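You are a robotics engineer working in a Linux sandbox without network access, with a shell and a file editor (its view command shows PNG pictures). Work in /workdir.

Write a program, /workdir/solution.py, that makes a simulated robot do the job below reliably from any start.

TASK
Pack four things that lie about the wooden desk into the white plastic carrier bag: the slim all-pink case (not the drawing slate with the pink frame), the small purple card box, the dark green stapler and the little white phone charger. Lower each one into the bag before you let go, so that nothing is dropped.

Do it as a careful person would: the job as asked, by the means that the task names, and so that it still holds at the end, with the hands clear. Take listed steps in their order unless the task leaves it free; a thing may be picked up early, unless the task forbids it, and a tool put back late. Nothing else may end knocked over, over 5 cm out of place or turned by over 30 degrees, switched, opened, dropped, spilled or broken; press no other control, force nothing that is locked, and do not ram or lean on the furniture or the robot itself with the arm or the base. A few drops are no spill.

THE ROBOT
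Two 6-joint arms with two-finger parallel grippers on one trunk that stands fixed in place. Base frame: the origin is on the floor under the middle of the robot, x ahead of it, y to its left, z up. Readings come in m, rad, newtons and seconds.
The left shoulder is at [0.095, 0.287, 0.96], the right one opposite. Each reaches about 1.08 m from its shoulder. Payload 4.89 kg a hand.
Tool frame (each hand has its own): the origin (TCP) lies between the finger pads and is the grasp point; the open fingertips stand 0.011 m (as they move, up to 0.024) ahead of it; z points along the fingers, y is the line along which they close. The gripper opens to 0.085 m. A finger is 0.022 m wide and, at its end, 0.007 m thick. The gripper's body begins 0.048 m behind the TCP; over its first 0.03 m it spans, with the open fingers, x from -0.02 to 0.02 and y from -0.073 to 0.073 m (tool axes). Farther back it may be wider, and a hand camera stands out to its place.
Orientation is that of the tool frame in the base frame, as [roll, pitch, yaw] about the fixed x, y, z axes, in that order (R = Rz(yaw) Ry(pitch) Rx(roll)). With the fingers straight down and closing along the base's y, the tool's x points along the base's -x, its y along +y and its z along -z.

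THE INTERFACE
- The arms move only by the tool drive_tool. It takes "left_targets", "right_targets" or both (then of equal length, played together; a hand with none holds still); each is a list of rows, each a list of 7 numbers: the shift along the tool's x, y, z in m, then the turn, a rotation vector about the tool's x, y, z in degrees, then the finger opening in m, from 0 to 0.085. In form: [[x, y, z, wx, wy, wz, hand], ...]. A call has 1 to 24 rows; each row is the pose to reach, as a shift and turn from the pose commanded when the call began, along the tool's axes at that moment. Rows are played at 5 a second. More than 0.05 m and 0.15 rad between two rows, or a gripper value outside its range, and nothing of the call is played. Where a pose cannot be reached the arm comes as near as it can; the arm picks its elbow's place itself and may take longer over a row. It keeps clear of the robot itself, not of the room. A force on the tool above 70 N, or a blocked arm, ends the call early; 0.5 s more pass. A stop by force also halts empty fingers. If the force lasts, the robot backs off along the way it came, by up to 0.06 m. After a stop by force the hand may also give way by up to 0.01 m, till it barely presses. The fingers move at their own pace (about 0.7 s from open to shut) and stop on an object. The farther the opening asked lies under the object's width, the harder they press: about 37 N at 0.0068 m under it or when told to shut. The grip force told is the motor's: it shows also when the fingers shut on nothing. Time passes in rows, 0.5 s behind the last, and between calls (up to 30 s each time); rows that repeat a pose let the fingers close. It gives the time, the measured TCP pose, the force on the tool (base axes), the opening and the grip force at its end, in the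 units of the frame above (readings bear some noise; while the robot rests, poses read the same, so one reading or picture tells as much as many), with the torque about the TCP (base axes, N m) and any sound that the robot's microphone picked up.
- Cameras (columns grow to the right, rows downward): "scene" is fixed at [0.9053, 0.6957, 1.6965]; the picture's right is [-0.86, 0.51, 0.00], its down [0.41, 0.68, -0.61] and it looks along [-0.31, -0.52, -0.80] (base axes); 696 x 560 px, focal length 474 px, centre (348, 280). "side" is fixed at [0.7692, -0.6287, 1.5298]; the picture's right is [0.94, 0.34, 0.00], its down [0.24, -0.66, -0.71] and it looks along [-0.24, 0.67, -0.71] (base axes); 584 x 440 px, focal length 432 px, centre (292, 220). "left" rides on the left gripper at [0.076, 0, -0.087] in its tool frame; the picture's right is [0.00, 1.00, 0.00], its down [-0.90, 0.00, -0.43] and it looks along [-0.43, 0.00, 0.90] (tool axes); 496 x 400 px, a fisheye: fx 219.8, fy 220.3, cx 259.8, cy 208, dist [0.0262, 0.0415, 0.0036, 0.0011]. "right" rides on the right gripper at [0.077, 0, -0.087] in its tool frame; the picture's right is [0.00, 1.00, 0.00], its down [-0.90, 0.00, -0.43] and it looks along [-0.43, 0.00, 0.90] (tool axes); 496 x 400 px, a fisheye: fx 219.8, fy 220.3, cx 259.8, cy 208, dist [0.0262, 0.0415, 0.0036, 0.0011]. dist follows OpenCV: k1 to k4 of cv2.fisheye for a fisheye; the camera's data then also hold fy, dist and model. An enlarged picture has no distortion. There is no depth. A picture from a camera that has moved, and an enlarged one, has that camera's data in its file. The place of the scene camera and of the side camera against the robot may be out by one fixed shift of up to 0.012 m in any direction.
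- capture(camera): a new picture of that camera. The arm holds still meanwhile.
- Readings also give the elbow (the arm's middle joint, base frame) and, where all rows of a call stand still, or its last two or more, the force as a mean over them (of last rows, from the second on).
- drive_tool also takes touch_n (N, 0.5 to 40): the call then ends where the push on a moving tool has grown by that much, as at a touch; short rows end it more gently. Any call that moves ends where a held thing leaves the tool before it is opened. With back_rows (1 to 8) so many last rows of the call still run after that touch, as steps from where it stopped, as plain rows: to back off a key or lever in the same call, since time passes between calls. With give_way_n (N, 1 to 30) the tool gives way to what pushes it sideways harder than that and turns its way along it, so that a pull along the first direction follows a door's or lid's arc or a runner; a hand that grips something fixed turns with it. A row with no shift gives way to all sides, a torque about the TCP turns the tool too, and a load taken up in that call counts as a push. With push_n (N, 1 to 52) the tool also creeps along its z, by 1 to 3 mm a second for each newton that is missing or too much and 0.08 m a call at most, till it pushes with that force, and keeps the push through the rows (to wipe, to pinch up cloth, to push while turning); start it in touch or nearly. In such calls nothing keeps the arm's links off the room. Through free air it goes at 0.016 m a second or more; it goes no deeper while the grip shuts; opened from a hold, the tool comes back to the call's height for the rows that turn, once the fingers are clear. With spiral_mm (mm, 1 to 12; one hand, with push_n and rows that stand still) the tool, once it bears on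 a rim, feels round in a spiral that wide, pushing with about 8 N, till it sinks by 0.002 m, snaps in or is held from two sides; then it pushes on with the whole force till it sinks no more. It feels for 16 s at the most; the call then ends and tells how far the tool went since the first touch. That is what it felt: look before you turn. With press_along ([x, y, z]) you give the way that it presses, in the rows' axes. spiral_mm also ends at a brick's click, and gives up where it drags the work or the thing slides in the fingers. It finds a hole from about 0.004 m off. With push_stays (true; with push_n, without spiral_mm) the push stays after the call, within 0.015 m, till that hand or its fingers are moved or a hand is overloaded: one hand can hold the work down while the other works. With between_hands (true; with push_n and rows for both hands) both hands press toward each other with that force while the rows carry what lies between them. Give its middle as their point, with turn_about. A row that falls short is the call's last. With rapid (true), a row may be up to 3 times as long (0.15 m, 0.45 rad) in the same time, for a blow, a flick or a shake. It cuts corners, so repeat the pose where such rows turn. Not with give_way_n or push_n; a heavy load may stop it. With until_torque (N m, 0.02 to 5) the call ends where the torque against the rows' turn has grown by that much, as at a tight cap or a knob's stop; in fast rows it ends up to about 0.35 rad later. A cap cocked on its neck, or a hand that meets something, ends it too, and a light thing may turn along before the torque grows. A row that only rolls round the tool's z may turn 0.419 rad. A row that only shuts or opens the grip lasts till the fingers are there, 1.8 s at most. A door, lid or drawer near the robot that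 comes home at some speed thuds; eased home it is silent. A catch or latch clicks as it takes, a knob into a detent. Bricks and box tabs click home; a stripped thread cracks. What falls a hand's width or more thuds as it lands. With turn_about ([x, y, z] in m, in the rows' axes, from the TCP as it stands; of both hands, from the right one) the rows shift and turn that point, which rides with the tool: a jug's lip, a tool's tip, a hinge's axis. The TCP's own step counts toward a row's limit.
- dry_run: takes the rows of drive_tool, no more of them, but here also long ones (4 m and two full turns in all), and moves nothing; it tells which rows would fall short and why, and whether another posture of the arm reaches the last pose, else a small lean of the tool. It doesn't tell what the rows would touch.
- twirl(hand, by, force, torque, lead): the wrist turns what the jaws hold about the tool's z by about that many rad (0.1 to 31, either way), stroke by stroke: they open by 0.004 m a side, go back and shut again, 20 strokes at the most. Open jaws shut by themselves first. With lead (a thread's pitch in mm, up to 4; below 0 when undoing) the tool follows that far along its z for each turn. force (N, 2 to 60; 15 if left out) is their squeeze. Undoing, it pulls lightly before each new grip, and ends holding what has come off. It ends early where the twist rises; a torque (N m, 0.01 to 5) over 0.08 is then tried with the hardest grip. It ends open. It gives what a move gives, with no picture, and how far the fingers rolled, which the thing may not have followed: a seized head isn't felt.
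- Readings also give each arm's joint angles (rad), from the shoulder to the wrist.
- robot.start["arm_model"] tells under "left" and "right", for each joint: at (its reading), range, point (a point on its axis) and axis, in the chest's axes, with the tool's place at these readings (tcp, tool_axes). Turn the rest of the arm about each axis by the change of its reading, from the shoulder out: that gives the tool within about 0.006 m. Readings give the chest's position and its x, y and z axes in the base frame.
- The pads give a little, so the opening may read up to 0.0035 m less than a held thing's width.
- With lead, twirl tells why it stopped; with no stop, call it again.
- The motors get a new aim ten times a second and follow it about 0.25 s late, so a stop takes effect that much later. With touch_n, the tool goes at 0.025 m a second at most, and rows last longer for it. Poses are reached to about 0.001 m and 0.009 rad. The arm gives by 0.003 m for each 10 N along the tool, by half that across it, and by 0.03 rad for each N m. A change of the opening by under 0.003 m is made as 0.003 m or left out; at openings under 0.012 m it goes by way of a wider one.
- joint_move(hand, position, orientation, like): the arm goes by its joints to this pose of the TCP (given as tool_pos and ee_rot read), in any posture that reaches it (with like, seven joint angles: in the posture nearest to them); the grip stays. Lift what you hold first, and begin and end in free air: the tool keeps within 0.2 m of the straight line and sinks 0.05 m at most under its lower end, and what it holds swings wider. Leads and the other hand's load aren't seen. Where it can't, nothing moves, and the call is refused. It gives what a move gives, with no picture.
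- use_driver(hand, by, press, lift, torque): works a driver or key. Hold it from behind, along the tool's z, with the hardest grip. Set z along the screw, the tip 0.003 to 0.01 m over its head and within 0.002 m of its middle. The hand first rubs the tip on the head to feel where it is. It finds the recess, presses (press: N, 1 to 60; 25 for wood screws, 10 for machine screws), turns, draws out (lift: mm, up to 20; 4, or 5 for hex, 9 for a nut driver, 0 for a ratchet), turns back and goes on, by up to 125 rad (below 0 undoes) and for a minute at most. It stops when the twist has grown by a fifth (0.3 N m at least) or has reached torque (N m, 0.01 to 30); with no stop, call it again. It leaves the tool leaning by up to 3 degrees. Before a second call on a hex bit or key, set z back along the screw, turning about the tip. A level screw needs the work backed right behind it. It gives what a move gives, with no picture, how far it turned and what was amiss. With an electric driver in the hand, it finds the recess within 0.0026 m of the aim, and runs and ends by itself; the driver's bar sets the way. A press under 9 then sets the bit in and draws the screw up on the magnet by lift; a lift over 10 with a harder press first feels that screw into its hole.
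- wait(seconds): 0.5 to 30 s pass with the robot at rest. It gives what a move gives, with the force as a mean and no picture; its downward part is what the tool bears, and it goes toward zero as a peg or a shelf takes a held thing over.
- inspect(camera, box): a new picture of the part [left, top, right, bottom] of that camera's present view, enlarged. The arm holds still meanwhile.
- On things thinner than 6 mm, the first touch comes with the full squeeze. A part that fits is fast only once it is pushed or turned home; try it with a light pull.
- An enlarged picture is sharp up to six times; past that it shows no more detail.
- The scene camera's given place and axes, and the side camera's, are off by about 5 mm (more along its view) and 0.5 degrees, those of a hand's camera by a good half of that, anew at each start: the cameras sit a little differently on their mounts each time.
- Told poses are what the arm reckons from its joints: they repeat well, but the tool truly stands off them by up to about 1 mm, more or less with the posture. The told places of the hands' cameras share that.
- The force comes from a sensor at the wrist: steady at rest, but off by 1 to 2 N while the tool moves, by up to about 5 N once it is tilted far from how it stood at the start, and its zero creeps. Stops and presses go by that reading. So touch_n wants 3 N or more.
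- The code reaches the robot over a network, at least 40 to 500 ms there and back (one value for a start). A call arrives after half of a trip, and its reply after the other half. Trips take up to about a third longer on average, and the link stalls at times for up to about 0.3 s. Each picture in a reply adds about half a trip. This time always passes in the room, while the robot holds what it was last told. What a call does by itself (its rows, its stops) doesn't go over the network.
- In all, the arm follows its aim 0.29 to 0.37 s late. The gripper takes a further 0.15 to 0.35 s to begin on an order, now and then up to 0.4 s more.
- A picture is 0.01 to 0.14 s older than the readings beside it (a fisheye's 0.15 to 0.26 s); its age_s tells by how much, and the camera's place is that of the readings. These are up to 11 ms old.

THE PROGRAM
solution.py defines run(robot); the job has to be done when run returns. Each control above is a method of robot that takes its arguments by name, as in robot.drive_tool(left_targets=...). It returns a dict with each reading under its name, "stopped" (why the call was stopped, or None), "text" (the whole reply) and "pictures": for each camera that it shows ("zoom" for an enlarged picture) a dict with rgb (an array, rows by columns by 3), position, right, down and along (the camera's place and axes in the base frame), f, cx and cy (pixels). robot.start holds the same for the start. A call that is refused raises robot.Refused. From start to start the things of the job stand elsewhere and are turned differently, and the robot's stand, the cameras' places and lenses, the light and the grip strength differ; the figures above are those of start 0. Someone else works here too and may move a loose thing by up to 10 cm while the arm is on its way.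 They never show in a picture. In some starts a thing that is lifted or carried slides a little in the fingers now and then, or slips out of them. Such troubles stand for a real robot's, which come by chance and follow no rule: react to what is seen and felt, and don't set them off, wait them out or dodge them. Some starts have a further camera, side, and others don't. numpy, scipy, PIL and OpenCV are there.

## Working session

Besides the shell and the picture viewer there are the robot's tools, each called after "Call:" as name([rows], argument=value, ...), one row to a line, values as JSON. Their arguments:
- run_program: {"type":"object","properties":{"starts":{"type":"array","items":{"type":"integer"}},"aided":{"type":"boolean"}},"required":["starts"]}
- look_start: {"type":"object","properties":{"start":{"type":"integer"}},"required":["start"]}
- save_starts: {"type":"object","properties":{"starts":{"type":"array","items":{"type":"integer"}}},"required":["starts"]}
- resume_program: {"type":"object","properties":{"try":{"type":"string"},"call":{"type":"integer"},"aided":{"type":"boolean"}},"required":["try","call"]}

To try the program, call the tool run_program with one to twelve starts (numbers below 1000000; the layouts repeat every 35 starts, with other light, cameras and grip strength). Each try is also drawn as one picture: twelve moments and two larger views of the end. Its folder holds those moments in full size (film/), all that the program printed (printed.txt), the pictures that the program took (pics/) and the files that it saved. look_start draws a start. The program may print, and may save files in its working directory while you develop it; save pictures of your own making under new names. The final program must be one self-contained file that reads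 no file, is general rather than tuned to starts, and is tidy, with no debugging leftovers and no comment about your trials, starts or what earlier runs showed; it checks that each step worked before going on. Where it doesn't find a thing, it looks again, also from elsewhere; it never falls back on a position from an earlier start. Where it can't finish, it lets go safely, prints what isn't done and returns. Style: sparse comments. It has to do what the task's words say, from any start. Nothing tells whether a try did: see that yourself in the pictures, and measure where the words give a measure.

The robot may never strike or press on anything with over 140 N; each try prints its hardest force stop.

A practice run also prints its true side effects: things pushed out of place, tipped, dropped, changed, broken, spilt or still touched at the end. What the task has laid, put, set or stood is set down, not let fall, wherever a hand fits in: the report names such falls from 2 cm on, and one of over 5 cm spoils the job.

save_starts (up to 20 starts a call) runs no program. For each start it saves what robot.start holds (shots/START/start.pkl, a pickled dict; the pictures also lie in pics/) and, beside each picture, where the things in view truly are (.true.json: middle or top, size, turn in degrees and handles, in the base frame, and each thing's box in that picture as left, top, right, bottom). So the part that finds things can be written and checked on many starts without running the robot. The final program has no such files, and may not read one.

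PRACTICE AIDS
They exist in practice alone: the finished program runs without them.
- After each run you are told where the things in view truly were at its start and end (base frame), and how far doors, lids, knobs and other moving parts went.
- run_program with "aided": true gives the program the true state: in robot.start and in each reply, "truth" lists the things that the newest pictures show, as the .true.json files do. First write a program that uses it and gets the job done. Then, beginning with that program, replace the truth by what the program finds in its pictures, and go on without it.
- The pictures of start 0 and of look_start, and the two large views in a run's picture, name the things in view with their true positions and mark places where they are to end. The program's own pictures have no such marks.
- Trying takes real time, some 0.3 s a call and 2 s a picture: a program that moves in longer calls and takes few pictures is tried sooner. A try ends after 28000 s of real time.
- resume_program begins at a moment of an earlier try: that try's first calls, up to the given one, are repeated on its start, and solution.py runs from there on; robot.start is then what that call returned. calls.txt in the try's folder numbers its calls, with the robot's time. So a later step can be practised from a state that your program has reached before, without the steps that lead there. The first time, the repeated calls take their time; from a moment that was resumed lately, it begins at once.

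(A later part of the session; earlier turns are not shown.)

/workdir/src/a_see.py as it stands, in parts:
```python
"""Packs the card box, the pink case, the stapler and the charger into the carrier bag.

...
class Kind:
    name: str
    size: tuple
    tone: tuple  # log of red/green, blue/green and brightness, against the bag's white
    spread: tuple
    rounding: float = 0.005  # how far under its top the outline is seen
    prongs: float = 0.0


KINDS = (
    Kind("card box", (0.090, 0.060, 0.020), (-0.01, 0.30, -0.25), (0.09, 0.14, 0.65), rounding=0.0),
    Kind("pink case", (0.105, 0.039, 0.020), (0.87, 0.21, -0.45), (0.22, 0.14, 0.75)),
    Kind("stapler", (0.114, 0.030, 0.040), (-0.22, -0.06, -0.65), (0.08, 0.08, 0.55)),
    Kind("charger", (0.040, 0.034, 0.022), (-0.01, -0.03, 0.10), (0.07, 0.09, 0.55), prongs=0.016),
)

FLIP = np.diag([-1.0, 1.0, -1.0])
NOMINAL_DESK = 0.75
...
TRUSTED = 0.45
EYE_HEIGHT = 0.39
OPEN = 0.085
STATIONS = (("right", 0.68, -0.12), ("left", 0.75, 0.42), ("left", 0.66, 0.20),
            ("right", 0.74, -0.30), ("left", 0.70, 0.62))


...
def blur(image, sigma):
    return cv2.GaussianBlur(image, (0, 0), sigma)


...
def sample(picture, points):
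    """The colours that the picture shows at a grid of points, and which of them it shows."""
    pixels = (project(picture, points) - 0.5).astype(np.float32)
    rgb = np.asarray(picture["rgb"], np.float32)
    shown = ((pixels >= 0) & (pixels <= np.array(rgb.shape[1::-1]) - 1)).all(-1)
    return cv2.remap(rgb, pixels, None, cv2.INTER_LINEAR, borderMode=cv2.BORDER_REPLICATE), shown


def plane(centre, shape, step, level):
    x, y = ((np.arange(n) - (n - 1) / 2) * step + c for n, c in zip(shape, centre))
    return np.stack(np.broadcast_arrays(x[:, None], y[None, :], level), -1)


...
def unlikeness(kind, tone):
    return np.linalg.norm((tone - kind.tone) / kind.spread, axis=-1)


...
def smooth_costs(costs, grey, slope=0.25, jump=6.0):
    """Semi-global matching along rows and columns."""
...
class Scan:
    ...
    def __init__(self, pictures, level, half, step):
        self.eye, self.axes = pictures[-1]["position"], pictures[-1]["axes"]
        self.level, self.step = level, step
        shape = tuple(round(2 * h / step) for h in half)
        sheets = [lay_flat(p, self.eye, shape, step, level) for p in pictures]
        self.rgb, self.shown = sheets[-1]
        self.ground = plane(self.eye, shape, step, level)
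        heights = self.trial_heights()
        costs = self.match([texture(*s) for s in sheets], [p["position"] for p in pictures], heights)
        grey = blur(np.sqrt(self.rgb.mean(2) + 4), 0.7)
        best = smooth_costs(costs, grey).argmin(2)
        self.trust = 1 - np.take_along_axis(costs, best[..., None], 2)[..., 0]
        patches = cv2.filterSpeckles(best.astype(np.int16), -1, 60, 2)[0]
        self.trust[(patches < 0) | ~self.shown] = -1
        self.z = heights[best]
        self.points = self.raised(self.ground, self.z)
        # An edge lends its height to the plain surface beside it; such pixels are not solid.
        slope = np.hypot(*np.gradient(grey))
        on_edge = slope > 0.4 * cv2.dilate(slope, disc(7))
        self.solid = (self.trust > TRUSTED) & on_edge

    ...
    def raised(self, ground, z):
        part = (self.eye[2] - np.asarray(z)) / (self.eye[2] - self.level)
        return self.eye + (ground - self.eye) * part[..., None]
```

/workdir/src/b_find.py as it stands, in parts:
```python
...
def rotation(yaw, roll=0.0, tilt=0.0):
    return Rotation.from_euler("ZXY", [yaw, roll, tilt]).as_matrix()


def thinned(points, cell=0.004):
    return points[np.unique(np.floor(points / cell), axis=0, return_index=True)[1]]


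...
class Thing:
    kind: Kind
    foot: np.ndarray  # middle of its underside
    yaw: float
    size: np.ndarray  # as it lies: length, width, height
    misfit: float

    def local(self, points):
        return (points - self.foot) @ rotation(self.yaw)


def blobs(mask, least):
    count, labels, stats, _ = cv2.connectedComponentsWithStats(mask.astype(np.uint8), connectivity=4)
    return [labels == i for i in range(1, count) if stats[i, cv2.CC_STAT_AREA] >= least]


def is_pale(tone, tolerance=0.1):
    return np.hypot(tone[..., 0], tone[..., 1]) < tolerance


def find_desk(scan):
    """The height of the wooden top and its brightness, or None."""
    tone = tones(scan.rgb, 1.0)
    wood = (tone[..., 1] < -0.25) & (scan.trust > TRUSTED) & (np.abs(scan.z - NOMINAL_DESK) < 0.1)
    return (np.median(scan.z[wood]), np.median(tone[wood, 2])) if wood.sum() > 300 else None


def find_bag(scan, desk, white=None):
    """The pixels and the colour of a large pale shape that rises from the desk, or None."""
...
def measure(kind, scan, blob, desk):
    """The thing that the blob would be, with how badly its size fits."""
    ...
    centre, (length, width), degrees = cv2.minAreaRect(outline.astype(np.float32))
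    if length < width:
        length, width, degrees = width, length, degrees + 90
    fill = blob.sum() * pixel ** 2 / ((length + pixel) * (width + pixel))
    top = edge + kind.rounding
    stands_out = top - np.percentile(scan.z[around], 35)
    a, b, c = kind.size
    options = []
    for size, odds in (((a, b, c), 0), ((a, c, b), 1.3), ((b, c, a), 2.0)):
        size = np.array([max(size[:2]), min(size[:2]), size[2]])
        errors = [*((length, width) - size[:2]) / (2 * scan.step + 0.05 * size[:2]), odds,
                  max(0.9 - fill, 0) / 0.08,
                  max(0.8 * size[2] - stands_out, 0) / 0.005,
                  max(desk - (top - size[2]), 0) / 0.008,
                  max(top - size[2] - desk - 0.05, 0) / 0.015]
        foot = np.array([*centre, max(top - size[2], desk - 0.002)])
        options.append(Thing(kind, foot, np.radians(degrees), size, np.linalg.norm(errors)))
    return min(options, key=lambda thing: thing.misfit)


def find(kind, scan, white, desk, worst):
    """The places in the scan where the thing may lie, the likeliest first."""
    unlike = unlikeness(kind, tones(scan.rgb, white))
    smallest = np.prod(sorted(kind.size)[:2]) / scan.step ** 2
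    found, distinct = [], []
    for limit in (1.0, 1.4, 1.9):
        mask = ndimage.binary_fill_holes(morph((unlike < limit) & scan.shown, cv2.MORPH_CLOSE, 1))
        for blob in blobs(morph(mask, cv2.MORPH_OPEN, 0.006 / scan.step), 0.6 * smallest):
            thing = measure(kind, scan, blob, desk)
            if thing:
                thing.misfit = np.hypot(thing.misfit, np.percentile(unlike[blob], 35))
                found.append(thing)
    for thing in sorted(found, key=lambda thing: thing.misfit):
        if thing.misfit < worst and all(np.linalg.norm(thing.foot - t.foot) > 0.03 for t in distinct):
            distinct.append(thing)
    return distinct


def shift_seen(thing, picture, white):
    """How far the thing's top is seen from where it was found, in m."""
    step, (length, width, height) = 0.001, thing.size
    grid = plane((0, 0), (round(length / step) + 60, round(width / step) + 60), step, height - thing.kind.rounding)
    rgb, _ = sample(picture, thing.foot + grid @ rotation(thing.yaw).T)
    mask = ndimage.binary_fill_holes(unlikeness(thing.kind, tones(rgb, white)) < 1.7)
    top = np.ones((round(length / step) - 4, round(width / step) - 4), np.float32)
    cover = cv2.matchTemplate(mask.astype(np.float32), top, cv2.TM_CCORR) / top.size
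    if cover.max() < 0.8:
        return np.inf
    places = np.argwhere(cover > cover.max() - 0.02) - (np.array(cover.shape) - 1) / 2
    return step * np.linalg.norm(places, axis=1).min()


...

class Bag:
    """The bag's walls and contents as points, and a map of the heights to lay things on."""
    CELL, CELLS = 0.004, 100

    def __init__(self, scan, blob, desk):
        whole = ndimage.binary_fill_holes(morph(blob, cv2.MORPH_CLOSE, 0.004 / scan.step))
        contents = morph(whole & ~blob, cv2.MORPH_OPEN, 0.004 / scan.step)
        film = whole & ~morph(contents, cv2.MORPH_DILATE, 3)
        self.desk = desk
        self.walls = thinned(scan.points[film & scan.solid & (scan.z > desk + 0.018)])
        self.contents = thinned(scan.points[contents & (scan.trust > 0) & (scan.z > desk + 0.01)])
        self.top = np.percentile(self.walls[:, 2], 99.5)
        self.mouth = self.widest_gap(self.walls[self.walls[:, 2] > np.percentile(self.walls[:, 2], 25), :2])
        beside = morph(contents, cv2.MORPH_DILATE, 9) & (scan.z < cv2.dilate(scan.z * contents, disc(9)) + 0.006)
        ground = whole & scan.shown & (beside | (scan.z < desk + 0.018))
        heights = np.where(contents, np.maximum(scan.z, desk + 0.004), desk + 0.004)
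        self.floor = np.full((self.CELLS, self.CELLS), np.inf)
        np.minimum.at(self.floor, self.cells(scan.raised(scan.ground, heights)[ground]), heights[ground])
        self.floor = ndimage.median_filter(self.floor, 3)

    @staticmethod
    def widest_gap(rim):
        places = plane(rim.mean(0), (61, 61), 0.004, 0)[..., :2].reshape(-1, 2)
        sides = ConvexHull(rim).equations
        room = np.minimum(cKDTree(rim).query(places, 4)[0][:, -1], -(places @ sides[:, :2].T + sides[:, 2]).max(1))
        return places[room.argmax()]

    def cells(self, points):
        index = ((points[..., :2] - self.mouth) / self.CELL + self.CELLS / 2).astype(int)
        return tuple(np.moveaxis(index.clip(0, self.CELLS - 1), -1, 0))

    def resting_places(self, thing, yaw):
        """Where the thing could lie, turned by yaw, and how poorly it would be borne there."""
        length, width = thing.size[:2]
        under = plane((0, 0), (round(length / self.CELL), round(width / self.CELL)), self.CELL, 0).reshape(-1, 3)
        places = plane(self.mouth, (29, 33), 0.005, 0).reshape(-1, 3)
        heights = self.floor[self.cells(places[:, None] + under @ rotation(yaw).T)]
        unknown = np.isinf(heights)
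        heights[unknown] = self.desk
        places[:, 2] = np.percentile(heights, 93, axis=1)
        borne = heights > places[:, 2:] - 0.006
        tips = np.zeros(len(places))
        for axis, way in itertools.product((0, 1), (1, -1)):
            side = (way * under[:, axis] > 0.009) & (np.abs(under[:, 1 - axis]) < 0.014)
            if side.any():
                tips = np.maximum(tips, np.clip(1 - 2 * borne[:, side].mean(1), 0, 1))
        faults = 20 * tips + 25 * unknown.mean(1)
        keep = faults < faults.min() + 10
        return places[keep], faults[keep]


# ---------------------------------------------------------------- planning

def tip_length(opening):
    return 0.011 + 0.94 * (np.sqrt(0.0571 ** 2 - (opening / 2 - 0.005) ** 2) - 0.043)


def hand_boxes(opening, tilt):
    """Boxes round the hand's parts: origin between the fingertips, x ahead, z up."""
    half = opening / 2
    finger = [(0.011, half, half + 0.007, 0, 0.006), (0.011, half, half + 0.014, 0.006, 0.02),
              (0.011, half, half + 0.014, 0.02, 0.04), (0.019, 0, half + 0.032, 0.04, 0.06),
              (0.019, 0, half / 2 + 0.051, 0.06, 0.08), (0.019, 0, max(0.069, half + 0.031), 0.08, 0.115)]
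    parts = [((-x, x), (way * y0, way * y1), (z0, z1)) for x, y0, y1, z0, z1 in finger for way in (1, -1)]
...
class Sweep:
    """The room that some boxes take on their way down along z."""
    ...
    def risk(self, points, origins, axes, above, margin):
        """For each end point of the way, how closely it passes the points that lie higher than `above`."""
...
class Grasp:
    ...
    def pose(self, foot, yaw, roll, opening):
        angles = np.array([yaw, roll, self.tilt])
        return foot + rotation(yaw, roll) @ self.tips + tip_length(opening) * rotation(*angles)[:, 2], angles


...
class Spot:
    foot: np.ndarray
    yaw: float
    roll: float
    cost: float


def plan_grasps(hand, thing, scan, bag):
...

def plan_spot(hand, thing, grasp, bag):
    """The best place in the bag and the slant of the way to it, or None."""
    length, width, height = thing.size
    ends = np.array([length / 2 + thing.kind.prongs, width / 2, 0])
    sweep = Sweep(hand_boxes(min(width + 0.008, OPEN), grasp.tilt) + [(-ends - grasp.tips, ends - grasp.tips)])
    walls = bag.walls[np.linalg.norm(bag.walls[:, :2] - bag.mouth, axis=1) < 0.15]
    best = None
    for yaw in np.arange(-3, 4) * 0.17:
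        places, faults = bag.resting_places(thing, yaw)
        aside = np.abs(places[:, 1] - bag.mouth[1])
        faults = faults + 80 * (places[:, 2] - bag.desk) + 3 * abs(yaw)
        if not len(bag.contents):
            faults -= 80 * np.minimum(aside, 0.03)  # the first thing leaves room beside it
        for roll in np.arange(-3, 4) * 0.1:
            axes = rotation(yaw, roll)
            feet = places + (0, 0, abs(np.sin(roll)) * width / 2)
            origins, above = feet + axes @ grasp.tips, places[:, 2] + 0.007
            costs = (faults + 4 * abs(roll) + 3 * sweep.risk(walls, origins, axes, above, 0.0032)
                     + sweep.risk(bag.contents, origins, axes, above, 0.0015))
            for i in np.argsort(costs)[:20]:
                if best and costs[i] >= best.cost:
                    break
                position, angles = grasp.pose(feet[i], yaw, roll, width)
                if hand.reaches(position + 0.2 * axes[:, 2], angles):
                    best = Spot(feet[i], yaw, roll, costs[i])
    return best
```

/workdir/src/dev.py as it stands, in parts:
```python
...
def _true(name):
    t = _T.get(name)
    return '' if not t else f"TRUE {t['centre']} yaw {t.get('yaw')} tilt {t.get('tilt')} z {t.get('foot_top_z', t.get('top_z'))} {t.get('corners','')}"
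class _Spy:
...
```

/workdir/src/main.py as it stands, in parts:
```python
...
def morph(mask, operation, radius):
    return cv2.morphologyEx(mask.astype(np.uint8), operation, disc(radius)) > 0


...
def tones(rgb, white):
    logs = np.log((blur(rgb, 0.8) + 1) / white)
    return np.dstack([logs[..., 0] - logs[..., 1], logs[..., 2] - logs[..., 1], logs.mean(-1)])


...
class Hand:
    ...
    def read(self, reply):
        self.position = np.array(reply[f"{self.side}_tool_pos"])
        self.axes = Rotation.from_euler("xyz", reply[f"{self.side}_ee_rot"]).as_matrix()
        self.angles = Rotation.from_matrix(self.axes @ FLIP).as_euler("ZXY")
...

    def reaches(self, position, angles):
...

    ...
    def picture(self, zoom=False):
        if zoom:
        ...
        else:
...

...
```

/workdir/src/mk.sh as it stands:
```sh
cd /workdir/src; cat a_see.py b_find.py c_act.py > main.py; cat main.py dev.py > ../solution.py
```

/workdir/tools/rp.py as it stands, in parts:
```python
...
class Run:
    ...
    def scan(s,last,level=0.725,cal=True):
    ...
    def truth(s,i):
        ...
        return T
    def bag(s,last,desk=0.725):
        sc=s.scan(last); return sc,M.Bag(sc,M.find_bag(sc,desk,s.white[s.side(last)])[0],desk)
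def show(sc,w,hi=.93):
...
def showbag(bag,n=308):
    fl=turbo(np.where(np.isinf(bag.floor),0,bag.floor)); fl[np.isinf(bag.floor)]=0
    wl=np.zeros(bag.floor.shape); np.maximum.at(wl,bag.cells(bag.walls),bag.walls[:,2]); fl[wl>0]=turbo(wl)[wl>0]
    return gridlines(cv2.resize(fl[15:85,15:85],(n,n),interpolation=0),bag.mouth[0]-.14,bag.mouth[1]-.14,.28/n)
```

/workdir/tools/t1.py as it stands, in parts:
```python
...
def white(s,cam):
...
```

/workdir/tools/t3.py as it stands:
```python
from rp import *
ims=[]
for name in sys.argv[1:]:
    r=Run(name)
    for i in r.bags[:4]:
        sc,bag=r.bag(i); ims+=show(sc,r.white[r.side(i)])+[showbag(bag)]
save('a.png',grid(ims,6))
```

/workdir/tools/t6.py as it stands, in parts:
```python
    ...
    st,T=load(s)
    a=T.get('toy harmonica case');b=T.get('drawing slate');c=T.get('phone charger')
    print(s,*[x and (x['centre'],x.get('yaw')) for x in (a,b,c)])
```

View /workdir/viz/a.png

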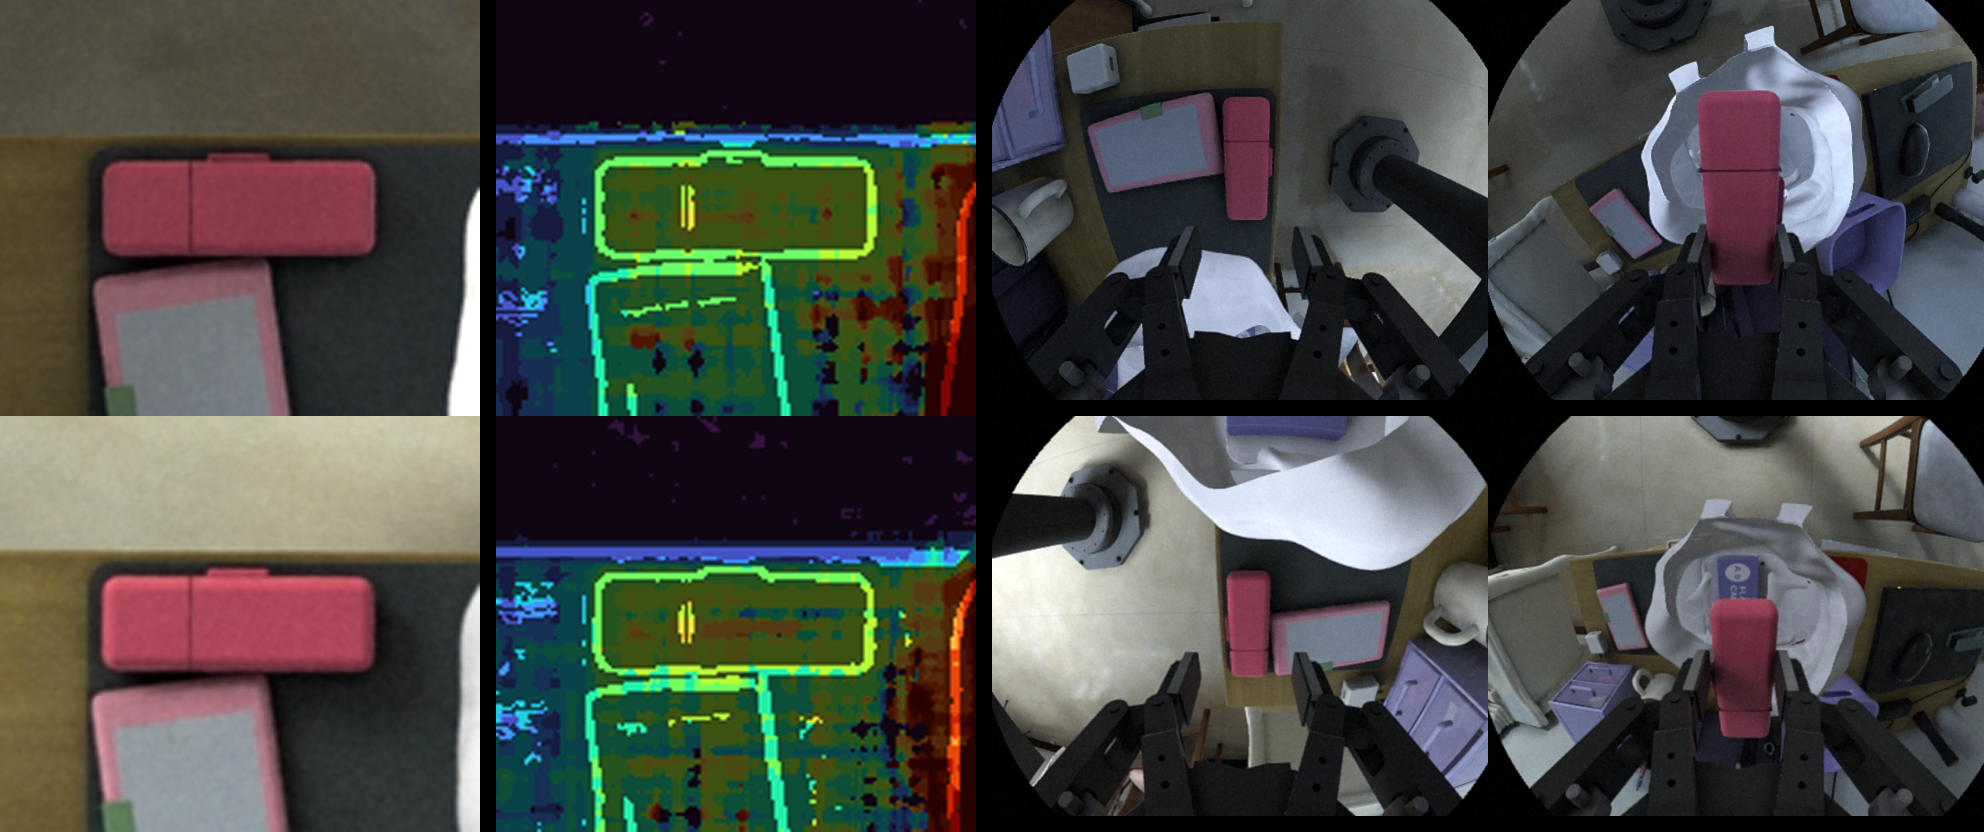

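```bash
cd /workdir/tools; cat > t7.py <<'E'
from rp import *
from scipy import ndimage
for name in ('008_start0','008_start33'):
    r=Run(name)
    for last,side,wide in r.scans:
        sc=r.scan(last,0.75 if wide else 0.73); tone=M.tones(sc.rgb,1.0)
        wood=(tone[...,1]<-.25)&(np.abs(sc.z-.75)<.1)
        out=[]
        for m in (wood&(sc.trust>.45),wood&sc.solid, M.morph(wood,cv2.MORPH_ERODE,4)&sc.solid, wood&(sc.trust>0)):
            z=sc.z[m]
            if len(z)<50: out.append('-'); continue
            g=np.arange(.68,.8,.001); d=np.exp(-.5*((z[:,None]-g)/.003)**2).sum(0)
            out.append(f'n{len(z)} mode {g[d.argmax()]:.3f} p25 {np.percentile(z,25):.3f} med {np.median(z):.3f}')
        print(name[4:],last,side,wide,' | '.join(out))
E
python t7.py
```

```text
start0 11 right True n2546 mode 0.735 p25 0.727 med 0.735 | n459 mode 0.727 p25 0.727 med 0.727 | n302 mode 0.727 p25 0.727 med 0.727 | n5986 mode 0.735 p25 0.727 med 0.735
start0 30 left True n12931 mode 0.735 p25 0.727 med 0.735 | n2854 mode 0.735 p25 0.727 med 0.735 | n1292 mode 0.735 p25 0.735 med 0.735 | n16201 mode 0.735 p25 0.727 med 0.735
start0 49 left False n2556 mode 0.730 p25 0.729 med 0.734 | n503 mode 0.730 p25 0.729 med 0.729 | n312 mode 0.729 p25 0.729 med 0.729 | n3855 mode 0.730 p25 0.729 med 0.734
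start0 59 left False n18713 mode 0.737 p25 0.734 med 0.738 | n5884 mode 0.736 p25 0.734 med 0.738 | n4223 mode 0.736 p25 0.734 med 0.738 | n26311 mode 0.737 p25 0.734 med 0.738
start0 88 left False n2905 mode 0.732 p25 0.729 med 0.734 | n584 mode 0.731 p25 0.729 med 0.729 | n365 mode 0.732 p25 0.729 med 0.729 | n4746 mode 0.733 p25 0.729 med 0.734
start0 99 right False n4175 mode 0.725 p25 0.724 med 0.724 | n1070 mode 0.724 p25 0.724 med 0.724 | n493 mode 0.724 p25 0.724 med 0.724 | n8119 mode 0.725 p25 0.724 med 0.724
start0 128 right False n1914 mode 0.726 p25 0.724 med 0.729 | n277 mode 0.725 p25 0.724 med 0.724 | n197 mode 0.726 p25 0.724 med 0.724 | n4445 mode 0.726 p25 0.724 med 0.729
start0 139 left False n10286 mode 0.729 p25 0.729 med 0.729 | n3327 mode 0.729 p25 0.729 med 0.729 | n1850 mode 0.729 p25 0.729 med 0.729 | n12728 mode 0.729 p25 0.729 med 0.729
start0 168 left False n2848 mode 0.729 p25 0.729 med 0.729 | n699 mode 0.728 p25 0.724 med 0.729 | n361 mode 0.729 p25 0.729 med 0.729 | n4657 mode 0.729 p25 0.729 med 0.729
start0 179 right False n5035 mode 0.727 p25 0.724 med 0.729 | n1342 mode 0.727 p25 0.724 med 0.729 | n644 mode 0.726 p25 0.724 med 0.727 | n8845 mode 0.726 p25 0.724 med 0.729
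start0 207 right False n2933 mode 0.725 p25 0.724 med 0.724 | n791 mode 0.725 p25 0.724 med 0.724 | n262 mode 0.725 p25 0.724 med 0.724 | n7062 mode 0.725 p25 0.724 med 0.724
start33 11 right True n2946 mode 0.735 p25 0.735 med 0.735 | n427 mode 0.735 p25 0.727 med 0.735 | n90 mode 0.735 p25 0.735 med 0.735 | n4550 mode 0.735 p25 0.735 med 0.735
start33 30 left True n9490 mode 0.727 p25 0.727 med 0.735 | n2234 mode 0.727 p25 0.727 med 0.727 | n713 mode 0.735 p25 0.727 med 0.727 | n12741 mode 0.727 p25 0.727 med 0.735
start33 49 left False n2799 mode 0.725 p25 0.725 med 0.725 | n723 mode 0.725 p25 0.725 med 0.725 | n353 mode 0.725 p25 0.725 med 0.725 | n4643 mode 0.725 p25 0.725 med 0.725
start33 59 left False n17363 mode 0.730 p25 0.730 med 0.730 | n5753 mode 0.730 p25 0.730 med 0.730 | n3668 mode 0.730 p25 0.730 med 0.730 | n24034 mode 0.730 p25 0.730 med 0.730
start33 88 left False n2661 mode 0.730 p25 0.730 med 0.730 | n736 mode 0.729 p25 0.730 med 0.730 | n392 mode 0.730 p25 0.730 med 0.730 | n4161 mode 0.730 p25 0.730 med 0.730
start33 99 right False n5916 mode 0.725 p25 0.725 med 0.725 | n1562 mode 0.725 p25 0.725 med 0.725 | n704 mode 0.725 p25 0.725 med 0.725 | n9732 mode 0.725 p25 0.725 med 0.725
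start33 129 right False n1338 mode 0.725 p25 0.725 med 0.739 | n386 mode 0.725 p25 0.725 med 0.725 | n61 mode 0.726 p25 0.725 med 0.725 | n3569 mode 0.726 p25 0.725 med 0.734
start33 140 left False n15464 mode 0.733 p25 0.730 med 0.735 | n5349 mode 0.732 p25 0.730 med 0.735 | n3653 mode 0.731 p25 0.730 med 0.730 | n24706 mode 0.732 p25 0.730 med 0.735
start33 169 left False n2728 mode 0.725 p25 0.725 med 0.725 | n797 mode 0.725 p25 0.725 med 0.725 | n403 mode 0.725 p25 0.725 med 0.725 | n4210 mode 0.725 p25 0.725 med 0.725
start33 180 right False n6738 mode 0.726 p25 0.725 med 0.730 | n1800 mode 0.726 p25 0.725 med 0.725 | n677 mode 0.726 p25 0.725 med 0.730 | n10118 mode 0.726 p25 0.725 med 0.730
start33 209 right False n1413 mode 0.725 p25 0.725 med 0.739 | n415 mode 0.725 p25 0.725 med 0.725 | n63 mode 0.728 p25 0.725 med 0.730 | n4575 mode 0.726 p25 0.725 med 0.734
```

```bash
cd /workdir/src; python - <<'E'
s=open('a_see.py').read()
s=s.replace('''        best = smooth_costs(costs, grey).argmin(2)
        self.trust = 1 - np.take_along_axis(costs, best[..., None], 2)[..., 0]
        patches = cv2.filterSpeckles(best.astype(np.int16), -1, 60, 2)[0]
        self.trust[(patches < 0) | ~self.shown] = -1
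        self.z = heights[best]
''','''        best = smooth_costs(costs, grey).argmin(2).clip(1, len(heights) - 2)
        below, at, above = np.moveaxis(np.take_along_axis(costs, best[..., None] + (-1, 0, 1), 2), 2, 0)
        patches = cv2.filterSpeckles(best.astype(np.int16), -1, 60, 2)[0]
        self.trust = np.where((patches >= 0) & self.shown, 1 - at, -1)
        between = np.clip((below - above) / np.maximum(2 * (below + above - 2 * at), 0.05), -0.5, 0.5)
        self.z = np.interp(best + between, np.arange(len(heights)), heights)
''')
open('a_see.py','w').write(s)
s=open('b_find.py').read()
s=s.replace('''    wood = (tone[..., 1] < -0.25) & (scan.trust > TRUSTED) & (np.abs(scan.z - NOMINAL_DESK) < 0.1)
    return (np.median(scan.z[wood]), np.median(tone[wood, 2])) if wood.sum() > 300 else None''','''    wood = (tone[..., 1] < -0.25) & (scan.trust > TRUSTED) & (np.abs(scan.z - NOMINAL_DESK) < 0.1)
    if (wood & scan.solid).sum() < 100:
        return None
    return np.percentile(scan.z[wood & scan.solid], 25), np.median(tone[wood, 2])''')
s=s.replace("foot = np.array([*centre, max(top - size[2], desk - 0.002)])","foot = np.array([*centre, max(top - size[2], desk - 0.004)])")
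open('b_find.py','w').write(s)
E
sh mk.sh; cd ../tools; cat > t7.py <<'E'
from rp import *
N={"card box": "card box", "pink case": "toy harmonica case", "stapler": "stapler", "charger": "phone charger"}
for name in sys.argv[1:]:
    r=Run(name)
    for last,side,wide in r.scans:
        sc=r.scan(last,0.75 if wide else 0.727); T=r.truth(last)
        out=[]
        for k in M.KINDS:
            for t in M.find(k,sc,r.white[side],.725,4.5):
                tr=T[N[k.name]]; e=t.foot-[*tr['centre'][:2],tr['foot_top_z'][0]]
                out.append(f"{k.name[:4]} {np.round(e*1000).astype(int).tolist()} m{t.misfit:.1f}")
        d=M.find_desk(sc)
        print(name[4:],last,side,'W' if wide else 'bag' if last in r.bags else ' ',d and round(d[0],4),' | '.join(out))
E
python t7.py 008_start0 008_start33
```

```text
start0 11 right W 0.725 card [-97, -739, -29] m3.4 | pink [2, -1, -2] m0.5 | char [-7, -3, -4] m1.1 | char [55, 107, 30] m2.5
start0 30 left W 0.7278 card [-2, 0, 2] m0.8 | stap [-1, 0, -3] m0.8 | char [18, 820, 29] m3.1
start0 49 left bag 0.7269 
start0 59 left   0.7339 card [-1, 1, 3] m0.9 | char [18, 820, 32] m3.2
start0 88 left bag 0.7287 card [0, 1, 1] m0.8
start0 99 right   0.7235 pink [1, 0, 1] m0.5 | char [-7, -1, -1] m0.6
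start0 128 right bag 0.7234 pink [1, 0, -3] m0.4
start0 139 left   0.726 stap [0, 1, 0] m0.4
start0 168 left bag 0.7242 
start0 179 right   0.7252 char [-8, -1, 0] m0.6 | char [56, 103, 39] m2.9
start0 207 right bag 0.7221 
start33 11 right W 0.7275 pink [1, -1, -1] m0.5 | char [-10, -2, 3] m0.3
start33 30 left W 0.7247 card [1, 0, -1] m0.8 | stap [-2, -1, -1] m0.8 | char [45, 735, 29] m3.2
start33 49 left bag 0.7219 
start33 59 left   0.7293 card [0, -1, 2] m0.7 | stap [4, -2, 2] m1.8 | char [-68, 651, 12] m3.5 | char [45, 734, 30] m3.7 | char [-51, 695, 14] m3.7
start33 88 left bag 0.7265 card [1, 0, 2] m0.7
start33 99 right   0.7227 pink [0, 0, 1] m0.5 | char [-9, -3, 1] m0.8 | char [-26, 75, 4] m4.2
start33 129 right bag 0.7213 pink [1, 0, -1] m0.3
start33 140 left   0.7294 stap [0, 0, 3] m0.6
start33 169 left bag 0.7223 stap [1, 0, 5] m0.9
start33 180 right   0.723 char [-8, -2, -2] m0.4 | char [60, 95, 54] m3.2 | char [-88, 57, -4] m4.1
start33 209 right bag 0.7217 
```

```bash
cd /workdir/src; python - <<'E'
s=open('a_see.py').read()
s=s.replace('''    rounding: float = 0.005  # how far under its top the outline is seen
    prongs: float = 0.0
''','''    lane: float  # where it best lies in the bag, to the left of the opening's middle
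    rounding: float = 0.005  # how far under its top the outline is seen
    prongs: float = 0.0
    bears: bool = True  # whether another thing may be laid on it
''')
a=s.index('KINDS = ('); b=s.index('FLIP =')
s=s[:a]+'''KINDS = (
    Kind("card box", (0.090, 0.060, 0.020), (-0.01, 0.30, -0.25), (0.09, 0.14, 0.65), 0.035, rounding=-0.002),
    Kind("pink case", (0.105, 0.039, 0.020), (0.87, 0.21, -0.45), (0.22, 0.14, 0.75), 0.04),
    Kind("stapler", (0.114, 0.030, 0.040), (-0.22, -0.06, -0.65), (0.08, 0.08, 0.55), -0.025, 0.004, bears=False),
    Kind("charger", (0.040, 0.034, 0.022), (-0.01, -0.03, 0.10), (0.07, 0.09, 0.55), 0.035, prongs=0.016),
)

'''+s[b:]
s=s.replace('rounding=-0.002','rounding=0.0')
open('a_see.py','w').write(s)

s=open('b_find.py').read()
s=s.replace('''    misfit: float

    def local(self, points):
        return (points - self.foot) @ rotation(self.yaw)
''','''    misfit: float = 0.0
    roll: float = 0.0

    @property
    def axes(self):
        return rotation(self.yaw, self.roll)

    def local(self, points):
        return (points - self.foot) @ self.axes
''')
s=s.replace("((a, b, c), 0), ((a, c, b), 1.3), ((b, c, a), 2.0)","((a, b, c), 0), ((a, c, b), 1.0), ((b, c, a), 1.5)")
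a=s.index('def find(kind'); b=s.index('    for thing in sorted(found')
s=s[:a]+'''def filled(mask):
    return ndimage.binary_fill_holes(morph(mask, cv2.MORPH_CLOSE, 1))


def find(kind, scan, white, desk, worst):
    """The places in the scan where the thing may lie, the likeliest first."""
    unlike = unlikeness(kind, tones(scan.rgb, white))
    smallest = np.prod(sorted(kind.size)[:2]) / scan.step ** 2
    found, distinct = [], []
    for limit, ceiling in itertools.product((1.0, 1.4, 1.9), (np.inf, desk + kind.size[2] + 0.025)):
        mask = filled((unlike < limit) & scan.shown & (scan.z < ceiling))
        for blob in blobs(morph(mask, cv2.MORPH_OPEN, 0.006 / scan.step), 0.6 * smallest):
            thing = measure(kind, scan, blob, desk)
            if thing:
                thing.misfit = np.linalg.norm([thing.misfit, np.percentile(unlike[blob], 35), np.isfinite(ceiling)])
                found.append(thing)
'''+s[b:]
s=s.replace("thing.foot + grid @ rotation(thing.yaw).T)","thing.foot + grid @ thing.axes.T)")
a=s.index('class Bag:'); b=s.index('    @staticmethod\n    def widest_gap')
s=s[:a]+'''class Bag:
    """The bag's walls and contents as points, and a map of the heights to lay things on."""
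    CELL, CELLS = 0.003, 130

    def __init__(self, scan, blob, desk, white, kinds=()):
        whole = ndimage.binary_fill_holes(morph(blob, cv2.MORPH_CLOSE, 0.004 / scan.step)) & scan.shown
        covered = morph(whole & ~blob, cv2.MORPH_OPEN, 0.004 / scan.step)
        film = whole & ~morph(covered, cv2.MORPH_DILATE, 3)
        self.desk, self.points = desk, scan.points[whole]
        self.walls = thinned(scan.points[film & scan.solid & (scan.z > desk + 0.018)])
        self.top = np.percentile(self.walls[:, 2], 99.5)
        self.mouth = self.widest_gap(self.walls[self.walls[:, 2] > desk + 0.4 * (self.top - desk), :2])
        self.floor = np.full((self.CELLS, self.CELLS), np.inf)
        ground = whole & (morph(covered, cv2.MORPH_DILATE, 9) | (scan.z < desk + 0.018))
        self.floor[self.cells(scan.raised(scan.ground[ground], desk))] = desk + FILM
        self.floor = ndimage.median_filter(self.floor, 3)
        self.contents, self.kinds = np.zeros((0, 3)), set()
        tone = tones(scan.rgb, white)
        for kind in kinds:
            mask = filled(unlikeness(kind, tone) < 1.4) & covered
            for part in blobs(morph(mask, cv2.MORPH_OPEN, 2), 0.0002 / scan.step ** 2):
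                edges = part & (scan.trust > TRUSTED)
                if edges.sum() > 20 and not is_pale(np.array(kind.tone)):
                    level = np.percentile(scan.z[edges], 35)
                    self.add(kind, scan.raised(scan.ground[part], level) + (0, 0, kind.rounding))

    def add(self, kind, top):
        if np.linalg.norm(top[:, :2].mean(0) - self.mouth) < 0.1:
            self.kinds.add(kind)
        cells = self.cells(top)
        known = np.nan_to_num(self.floor[cells], posinf=0)
        self.floor[cells] = np.maximum(known, top[:, 2]) if kind.bears else np.inf
        self.contents = np.vstack([self.contents, thinned(top), thinned(top) - (0, 0, 0.011)])

    def holds(self, thing):
        """Whether the thing's colour shows in the bag or else its top where it was let go."""
        local = thing.local(self.points)
        heights = local[(np.abs(local[:, :2]) < thing.size[:2] / 2).all(1), 2]
        stands = len(heights) > 20 and abs(np.median(heights) - thing.size[2] + thing.kind.rounding) < 0.011
        return thing.kind in self.kinds or stands

'''+s[b:]
a=s.index('    def resting_places'); b=s.index('# ---------------------------------------------------------------- planning')
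s=s[:a]+'''    def resting_places(self, thing, yaw):
        """Where the thing could lie, turned by yaw, and how poorly it would lie there."""
        length, width, height = thing.size
        under = plane((0, 0), (round(length / 0.004), round(width / 0.004)), 0.004, 0).reshape(-1, 3)
        places = plane(self.mouth, (27, 41), 0.004, 0).reshape(-1, 3)
        heights = self.floor[self.cells(places[:, None] + under @ rotation(yaw).T)]
        unknown = np.isinf(heights)
        heights[unknown] = self.desk
        places[:, 2] = np.percentile(heights, 93, axis=1)
        borne = (heights > places[:, 2:] - 0.006) & ~unknown
        tips = np.zeros(len(places))
        for axis, way in itertools.product((0, 1), (1, -1)):
            side = (way * under[:, axis] > 0.007) & (np.abs(under[:, 1 - axis]) < 0.014)
            if side.any():
                tips = np.maximum(tips, np.clip(1 - 1.5 * borne[:, side].mean(1), 0, 1))
        faults = 40 * tips + 25 * unknown.mean(1) + 5 * (1 - borne.mean(1))
        keep = faults < faults.min() + 10
        rise = places[:, 2] - self.desk
        faults += (200 * rise + 2000 * np.maximum(rise + height - 0.075, 0)
                   + 150 * np.abs(places[:, 1] - self.mouth[1] - thing.kind.lane))
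        return places[keep], faults[keep]

    def shift_seen(self, picture):
        """How far the walls or the contents are seen from where they were scanned, in m."""
        grey = blur(np.sqrt(picture["rgb"].mean(2, dtype=np.float32) + 4), 1.0)
        edges = {**picture, "rgb": np.sqrt(np.hypot(*np.gradient(grey)))}
        shifts = plane((0, 0), (31, 31), 0.002, 0).reshape(-1, 3)
        strength, _ = sample(edges, self.walls + shifts[:, None])
        return np.linalg.norm(shifts[strength.mean(1).argmax()])


'''+s[b:]
a=s.index('def plan_spot')
s=s[:a]+'''def plan_spot(hand, thing, grasp, bag):
    """The best place in the bag and the slant of the way to it, or None."""
    length, width, height = thing.size
    ends = np.array([length / 2 + thing.kind.prongs, width / 2, 0])
    sweep = Sweep(hand_boxes(min(width + RELEASE, OPEN), grasp.tilt) + [(-ends - grasp.tips, ends - grasp.tips)])
    walls = bag.walls[np.linalg.norm(bag.walls[:, :2] - bag.mouth, axis=1) < 0.15]
    best = None
    for yaw in sorted(np.arange(-4, 5) * 0.15, key=abs):
        all_places, all_faults = bag.resting_places(thing, yaw)
        for roll in sorted(np.arange(-3, 4) * 0.1, key=abs):
            faults = all_faults + 3 * abs(yaw) + 4 * abs(roll)
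            hopeful = faults < (best.cost if best else np.inf)
            places, axes = all_places[hopeful], rotation(yaw, roll)
            feet = places + (0, 0, abs(np.sin(roll)) * width / 2)
            origins, above = feet + axes @ grasp.tips, places[:, 2] + 0.007
            risks = (7 * sweep.risk(walls, origins, axes, above, 0.0032)
                     + 0.5 * sweep.risk(bag.contents, origins, axes, above, 0.0015))
            costs = faults[hopeful] + risks
            for i in np.argsort(costs)[:20]:
                if best and costs[i] >= best.cost:
                    break
                position, angles = grasp.pose(feet[i], yaw, roll, width)
                if hand.reaches(position + 0.2 * axes[:, 2], angles):
                    best = Spot(feet[i], yaw, roll, costs[i], risks[i])
    return best


'''
s=s.replace('''    roll: float
    cost: float
''','''    roll: float
    cost: float
    risk: float
''')
open('b_find.py','w').write(s)
s=open('a_see.py').read()
s=s.replace("OPEN = 0.085\n","OPEN = 0.085\nRELEASE = 0.007\nFILM = 0.004\n")
open('a_see.py','w').write(s)
E
sh mk.sh; cd ../tools
python - <<'E'
s=open('rp.py').read()
s=s.replace("def bag(s,last,desk=0.725):\n        sc=s.scan(last); return sc,M.Bag(sc,M.find_bag(sc,desk,s.white[s.side(last)])[0],desk)","def bag(s,last,desk=0.725):\n        sc=s.scan(last); w=s.white[s.side(last)]; return sc,M.Bag(sc,M.find_bag(sc,desk,w)[0],desk,w,M.KINDS)")
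s=s.replace("fl[15:85,15:85],(n,n),interpolation=0),bag.mouth[0]-.14,bag.mouth[1]-.14,.28/n)","fl[20:110,20:110],(n,n),interpolation=0),bag.mouth[0]-.135,bag.mouth[1]-.135,.27/n)")
s+='''

def clr(thing, grasp, spot, bag):
    ends = np.array([thing.size[0] / 2 + thing.kind.prongs, thing.size[1] / 2, 0])
    B = np.array(M.hand_boxes(thing.size[1] + M.RELEASE, grasp.tilt) + [(-ends - grasp.tips, ends - grasp.tips)]); B[:, 1, 2] = 9
    F = M.rotation(spot.yaw, spot.roll); out = {}
    for nm, P in (('wall', bag.walls), ('cont', bag.contents)):
        P = P[P[:, 2] > spot.foot[2] + 0.007]
        if len(P) < 3: continue
        q = (P - spot.foot - F @ grasp.tips) @ F
        d = np.sort(np.linalg.norm(np.maximum(np.maximum(B[:, None, 0] - q, q - B[:, None, 1]), 0), axis=2), 1)[:, 1] * 1000
        out[nm] = dict(zip(('+y', '-y', 'body', 'box', 'cam', 'obj'), (int(v) for v in (d[0:12:2].min(), d[1:12:2].min(), d[12:14].min(), d[14], d[15:17].min(), d[17]))))
    return out
'''
open('rp.py','w').write(s)
E
cat > t8.py <<'E'
from rp import *
import copy
for name in sys.argv[1:]:
    r=Run(name); sc,bag0=r.bag(r.bags[0]); print(name,bag0.mouth,bag0.kinds)
    for off in (0.028,-0.028):
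        bag=copy.deepcopy(bag0)
        for k,h,tips,tilt in zip(M.KINDS,('left','right','left','right'),([0,0,.003],[off,0,.003],[0,0,.018],[0,0,.003]),(0,0 if off>0 else .1,0,0)):
            th=M.Thing(k,np.zeros(3),0,np.array(k.size)); g=M.Grasp(0,tilt,0,np.array(tips),0); t=time.time()
            sp=M.plan_spot(r.hands[h],th,g,bag)
            print(f'  {k.name:10s} {np.round(sp.foot-[*bag.mouth,0],3)} yaw {sp.yaw:.2f} roll {sp.roll:.1f} cost {sp.cost:.1f} risk {sp.risk:.1f} t{time.time()-t:.1f}',clr(th,g,sp,bag))
            z=sp.foot[2]-abs(np.sin(sp.roll))*k.size[1]/2+k.size[2]
            top=M.plane((0,0),(round(k.size[0]/.0013),round(k.size[1]/.0013)),.0013,0).reshape(-1,3)@M.rotation(sp.yaw).T+[*sp.foot[:2],z]
            bag.add(k,top)
E
python t8.py 008_start0 008_start33; python t3.py 008_start0 008_start33
```

```text
008_start0 [0.60306969 0.02931038] set()
  card box   [0.016 0.016 0.735] yaw -0.15 roll 0.2 cost 9.0 risk 4.1 t0.6 {'wall': {'+y': 26, '-y': 15, 'body': 34, 'box': 19, 'cam': 12, 'obj': 13}}
  pink case  [0.012 0.016 0.753] yaw -0.45 roll 0.2 cost 18.3 risk 7.3 t0.5 {'wall': {'+y': 12, '-y': 11, 'body': 36, 'box': 28, 'cam': 37, 'obj': 13}}
  stapler    [-0.008 -0.044  0.732] yaw -0.45 roll -0.2 cost 30.3 risk 24.1 t0.5 {'wall': {'+y': 12, '-y': 9, 'body': 35, 'box': 29, 'cam': 22, 'obj': 6}, 'cont': {'+y': 0, '-y': 37, 'body': 92, 'box': 80, 'cam': 81, 'obj': 4}}
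  charger    [0.004 0.028 0.774] yaw 0.00 roll 0.3 cost 11.9 risk 0.4 t0.2 {'wall': {'+y': 22, '-y': 23, 'body': 40, 'box': 37, 'cam': 49, 'obj': 21}}
  card box   [0.016 0.016 0.735] yaw -0.15 roll 0.2 cost 9.0 risk 4.1 t0.6 {'wall': {'+y': 26, '-y': 15, 'body': 34, 'box': 19, 'cam': 12, 'obj': 13}}
  pink case  [0.012 0.012 0.753] yaw 0.00 roll 0.2 cost 13.5 risk 3.2 t0.3 {'wall': {'+y': 14, '-y': 18, 'body': 44, 'box': 36, 'cam': 38, 'obj': 15}}
  stapler    [0.004 0.008 0.77 ] yaw 0.00 roll 0.1 cost 33.4 risk 0.7 t0.5 {'wall': {'+y': 19, '-y': 28, 'body': 35, 'box': 33, 'cam': 66, 'obj': 20}}
  charger    [ 0.004 -0.052  0.734] yaw 0.00 roll -0.3 cost 175.0 risk 159.9 t0.8 {'wall': {'+y': 10, '-y': 4, 'body': 29, 'box': 24, 'cam': 8, 'obj': 7}, 'cont': {'+y': 0, '-y': 21, 'body': 33, 'box': 23, 'cam': 24, 'obj': 4}}
008_start33 [0.70286903 0.0218126 ] set()
  card box   [0.02  0.024 0.735] yaw -0.45 roll 0.2 cost 9.6 risk 5.0 t0.7 {'wall': {'+y': 24, '-y': 22, 'body': 37, 'box': 22, 'cam': 10, 'obj': 14}}
  pink case  [0.012 0.02  0.753] yaw -0.45 roll 0.2 cost 15.4 risk 4.9 t0.4 {'wall': {'+y': 12, '-y': 14, 'body': 26, 'box': 30, 'cam': 32, 'obj': 14}}
  stapler    [-0.004 -0.032  0.732] yaw -0.45 roll -0.2 cost 32.8 risk 28.8 t0.5 {'wall': {'+y': 14, '-y': 7, 'body': 26, 'box': 31, 'cam': 21, 'obj': 9}, 'cont': {'+y': 0, '-y': 30, 'body': 92, 'box': 80, 'cam': 80, 'obj': 11}}
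  charger    [0.    0.032 0.774] yaw 0.00 roll 0.3 cost 11.2 risk 0.3 t0.2 {'wall': {'+y': 20, '-y': 23, 'body': 44, 'box': 32, 'cam': 46, 'obj': 23}}
  card box   [0.02  0.024 0.735] yaw -0.45 roll 0.2 cost 9.6 risk 5.0 t0.6 {'wall': {'+y': 24, '-y': 22, 'body': 37, 'box': 22, 'cam': 10, 'obj': 14}}
  pink case  [0.012 0.016 0.753] yaw 0.00 roll 0.2 cost 12.6 risk 2.5 t0.2 {'wall': {'+y': 17, '-y': 17, 'body': 41, 'box': 37, 'cam': 35, 'obj': 17}}
  stapler    [0.004 0.012 0.77 ] yaw 0.00 roll 0.1 cost 33.7 risk 0.4 t0.5 {'wall': {'+y': 20, '-y': 26, 'body': 39, 'box': 25, 'cam': 61, 'obj': 22}}
  charger    [ 0.    -0.044  0.734] yaw 0.00 roll -0.3 cost 186.8 risk 172.9 t0.8 {'wall': {'+y': 9, '-y': 5, 'body': 33, 'box': 26, 'cam': 4, 'obj': 13}, 'cont': {'+y': 0, '-y': 17, 'body': 33, 'box': 23, 'cam': 24, 'obj': 0}}
```

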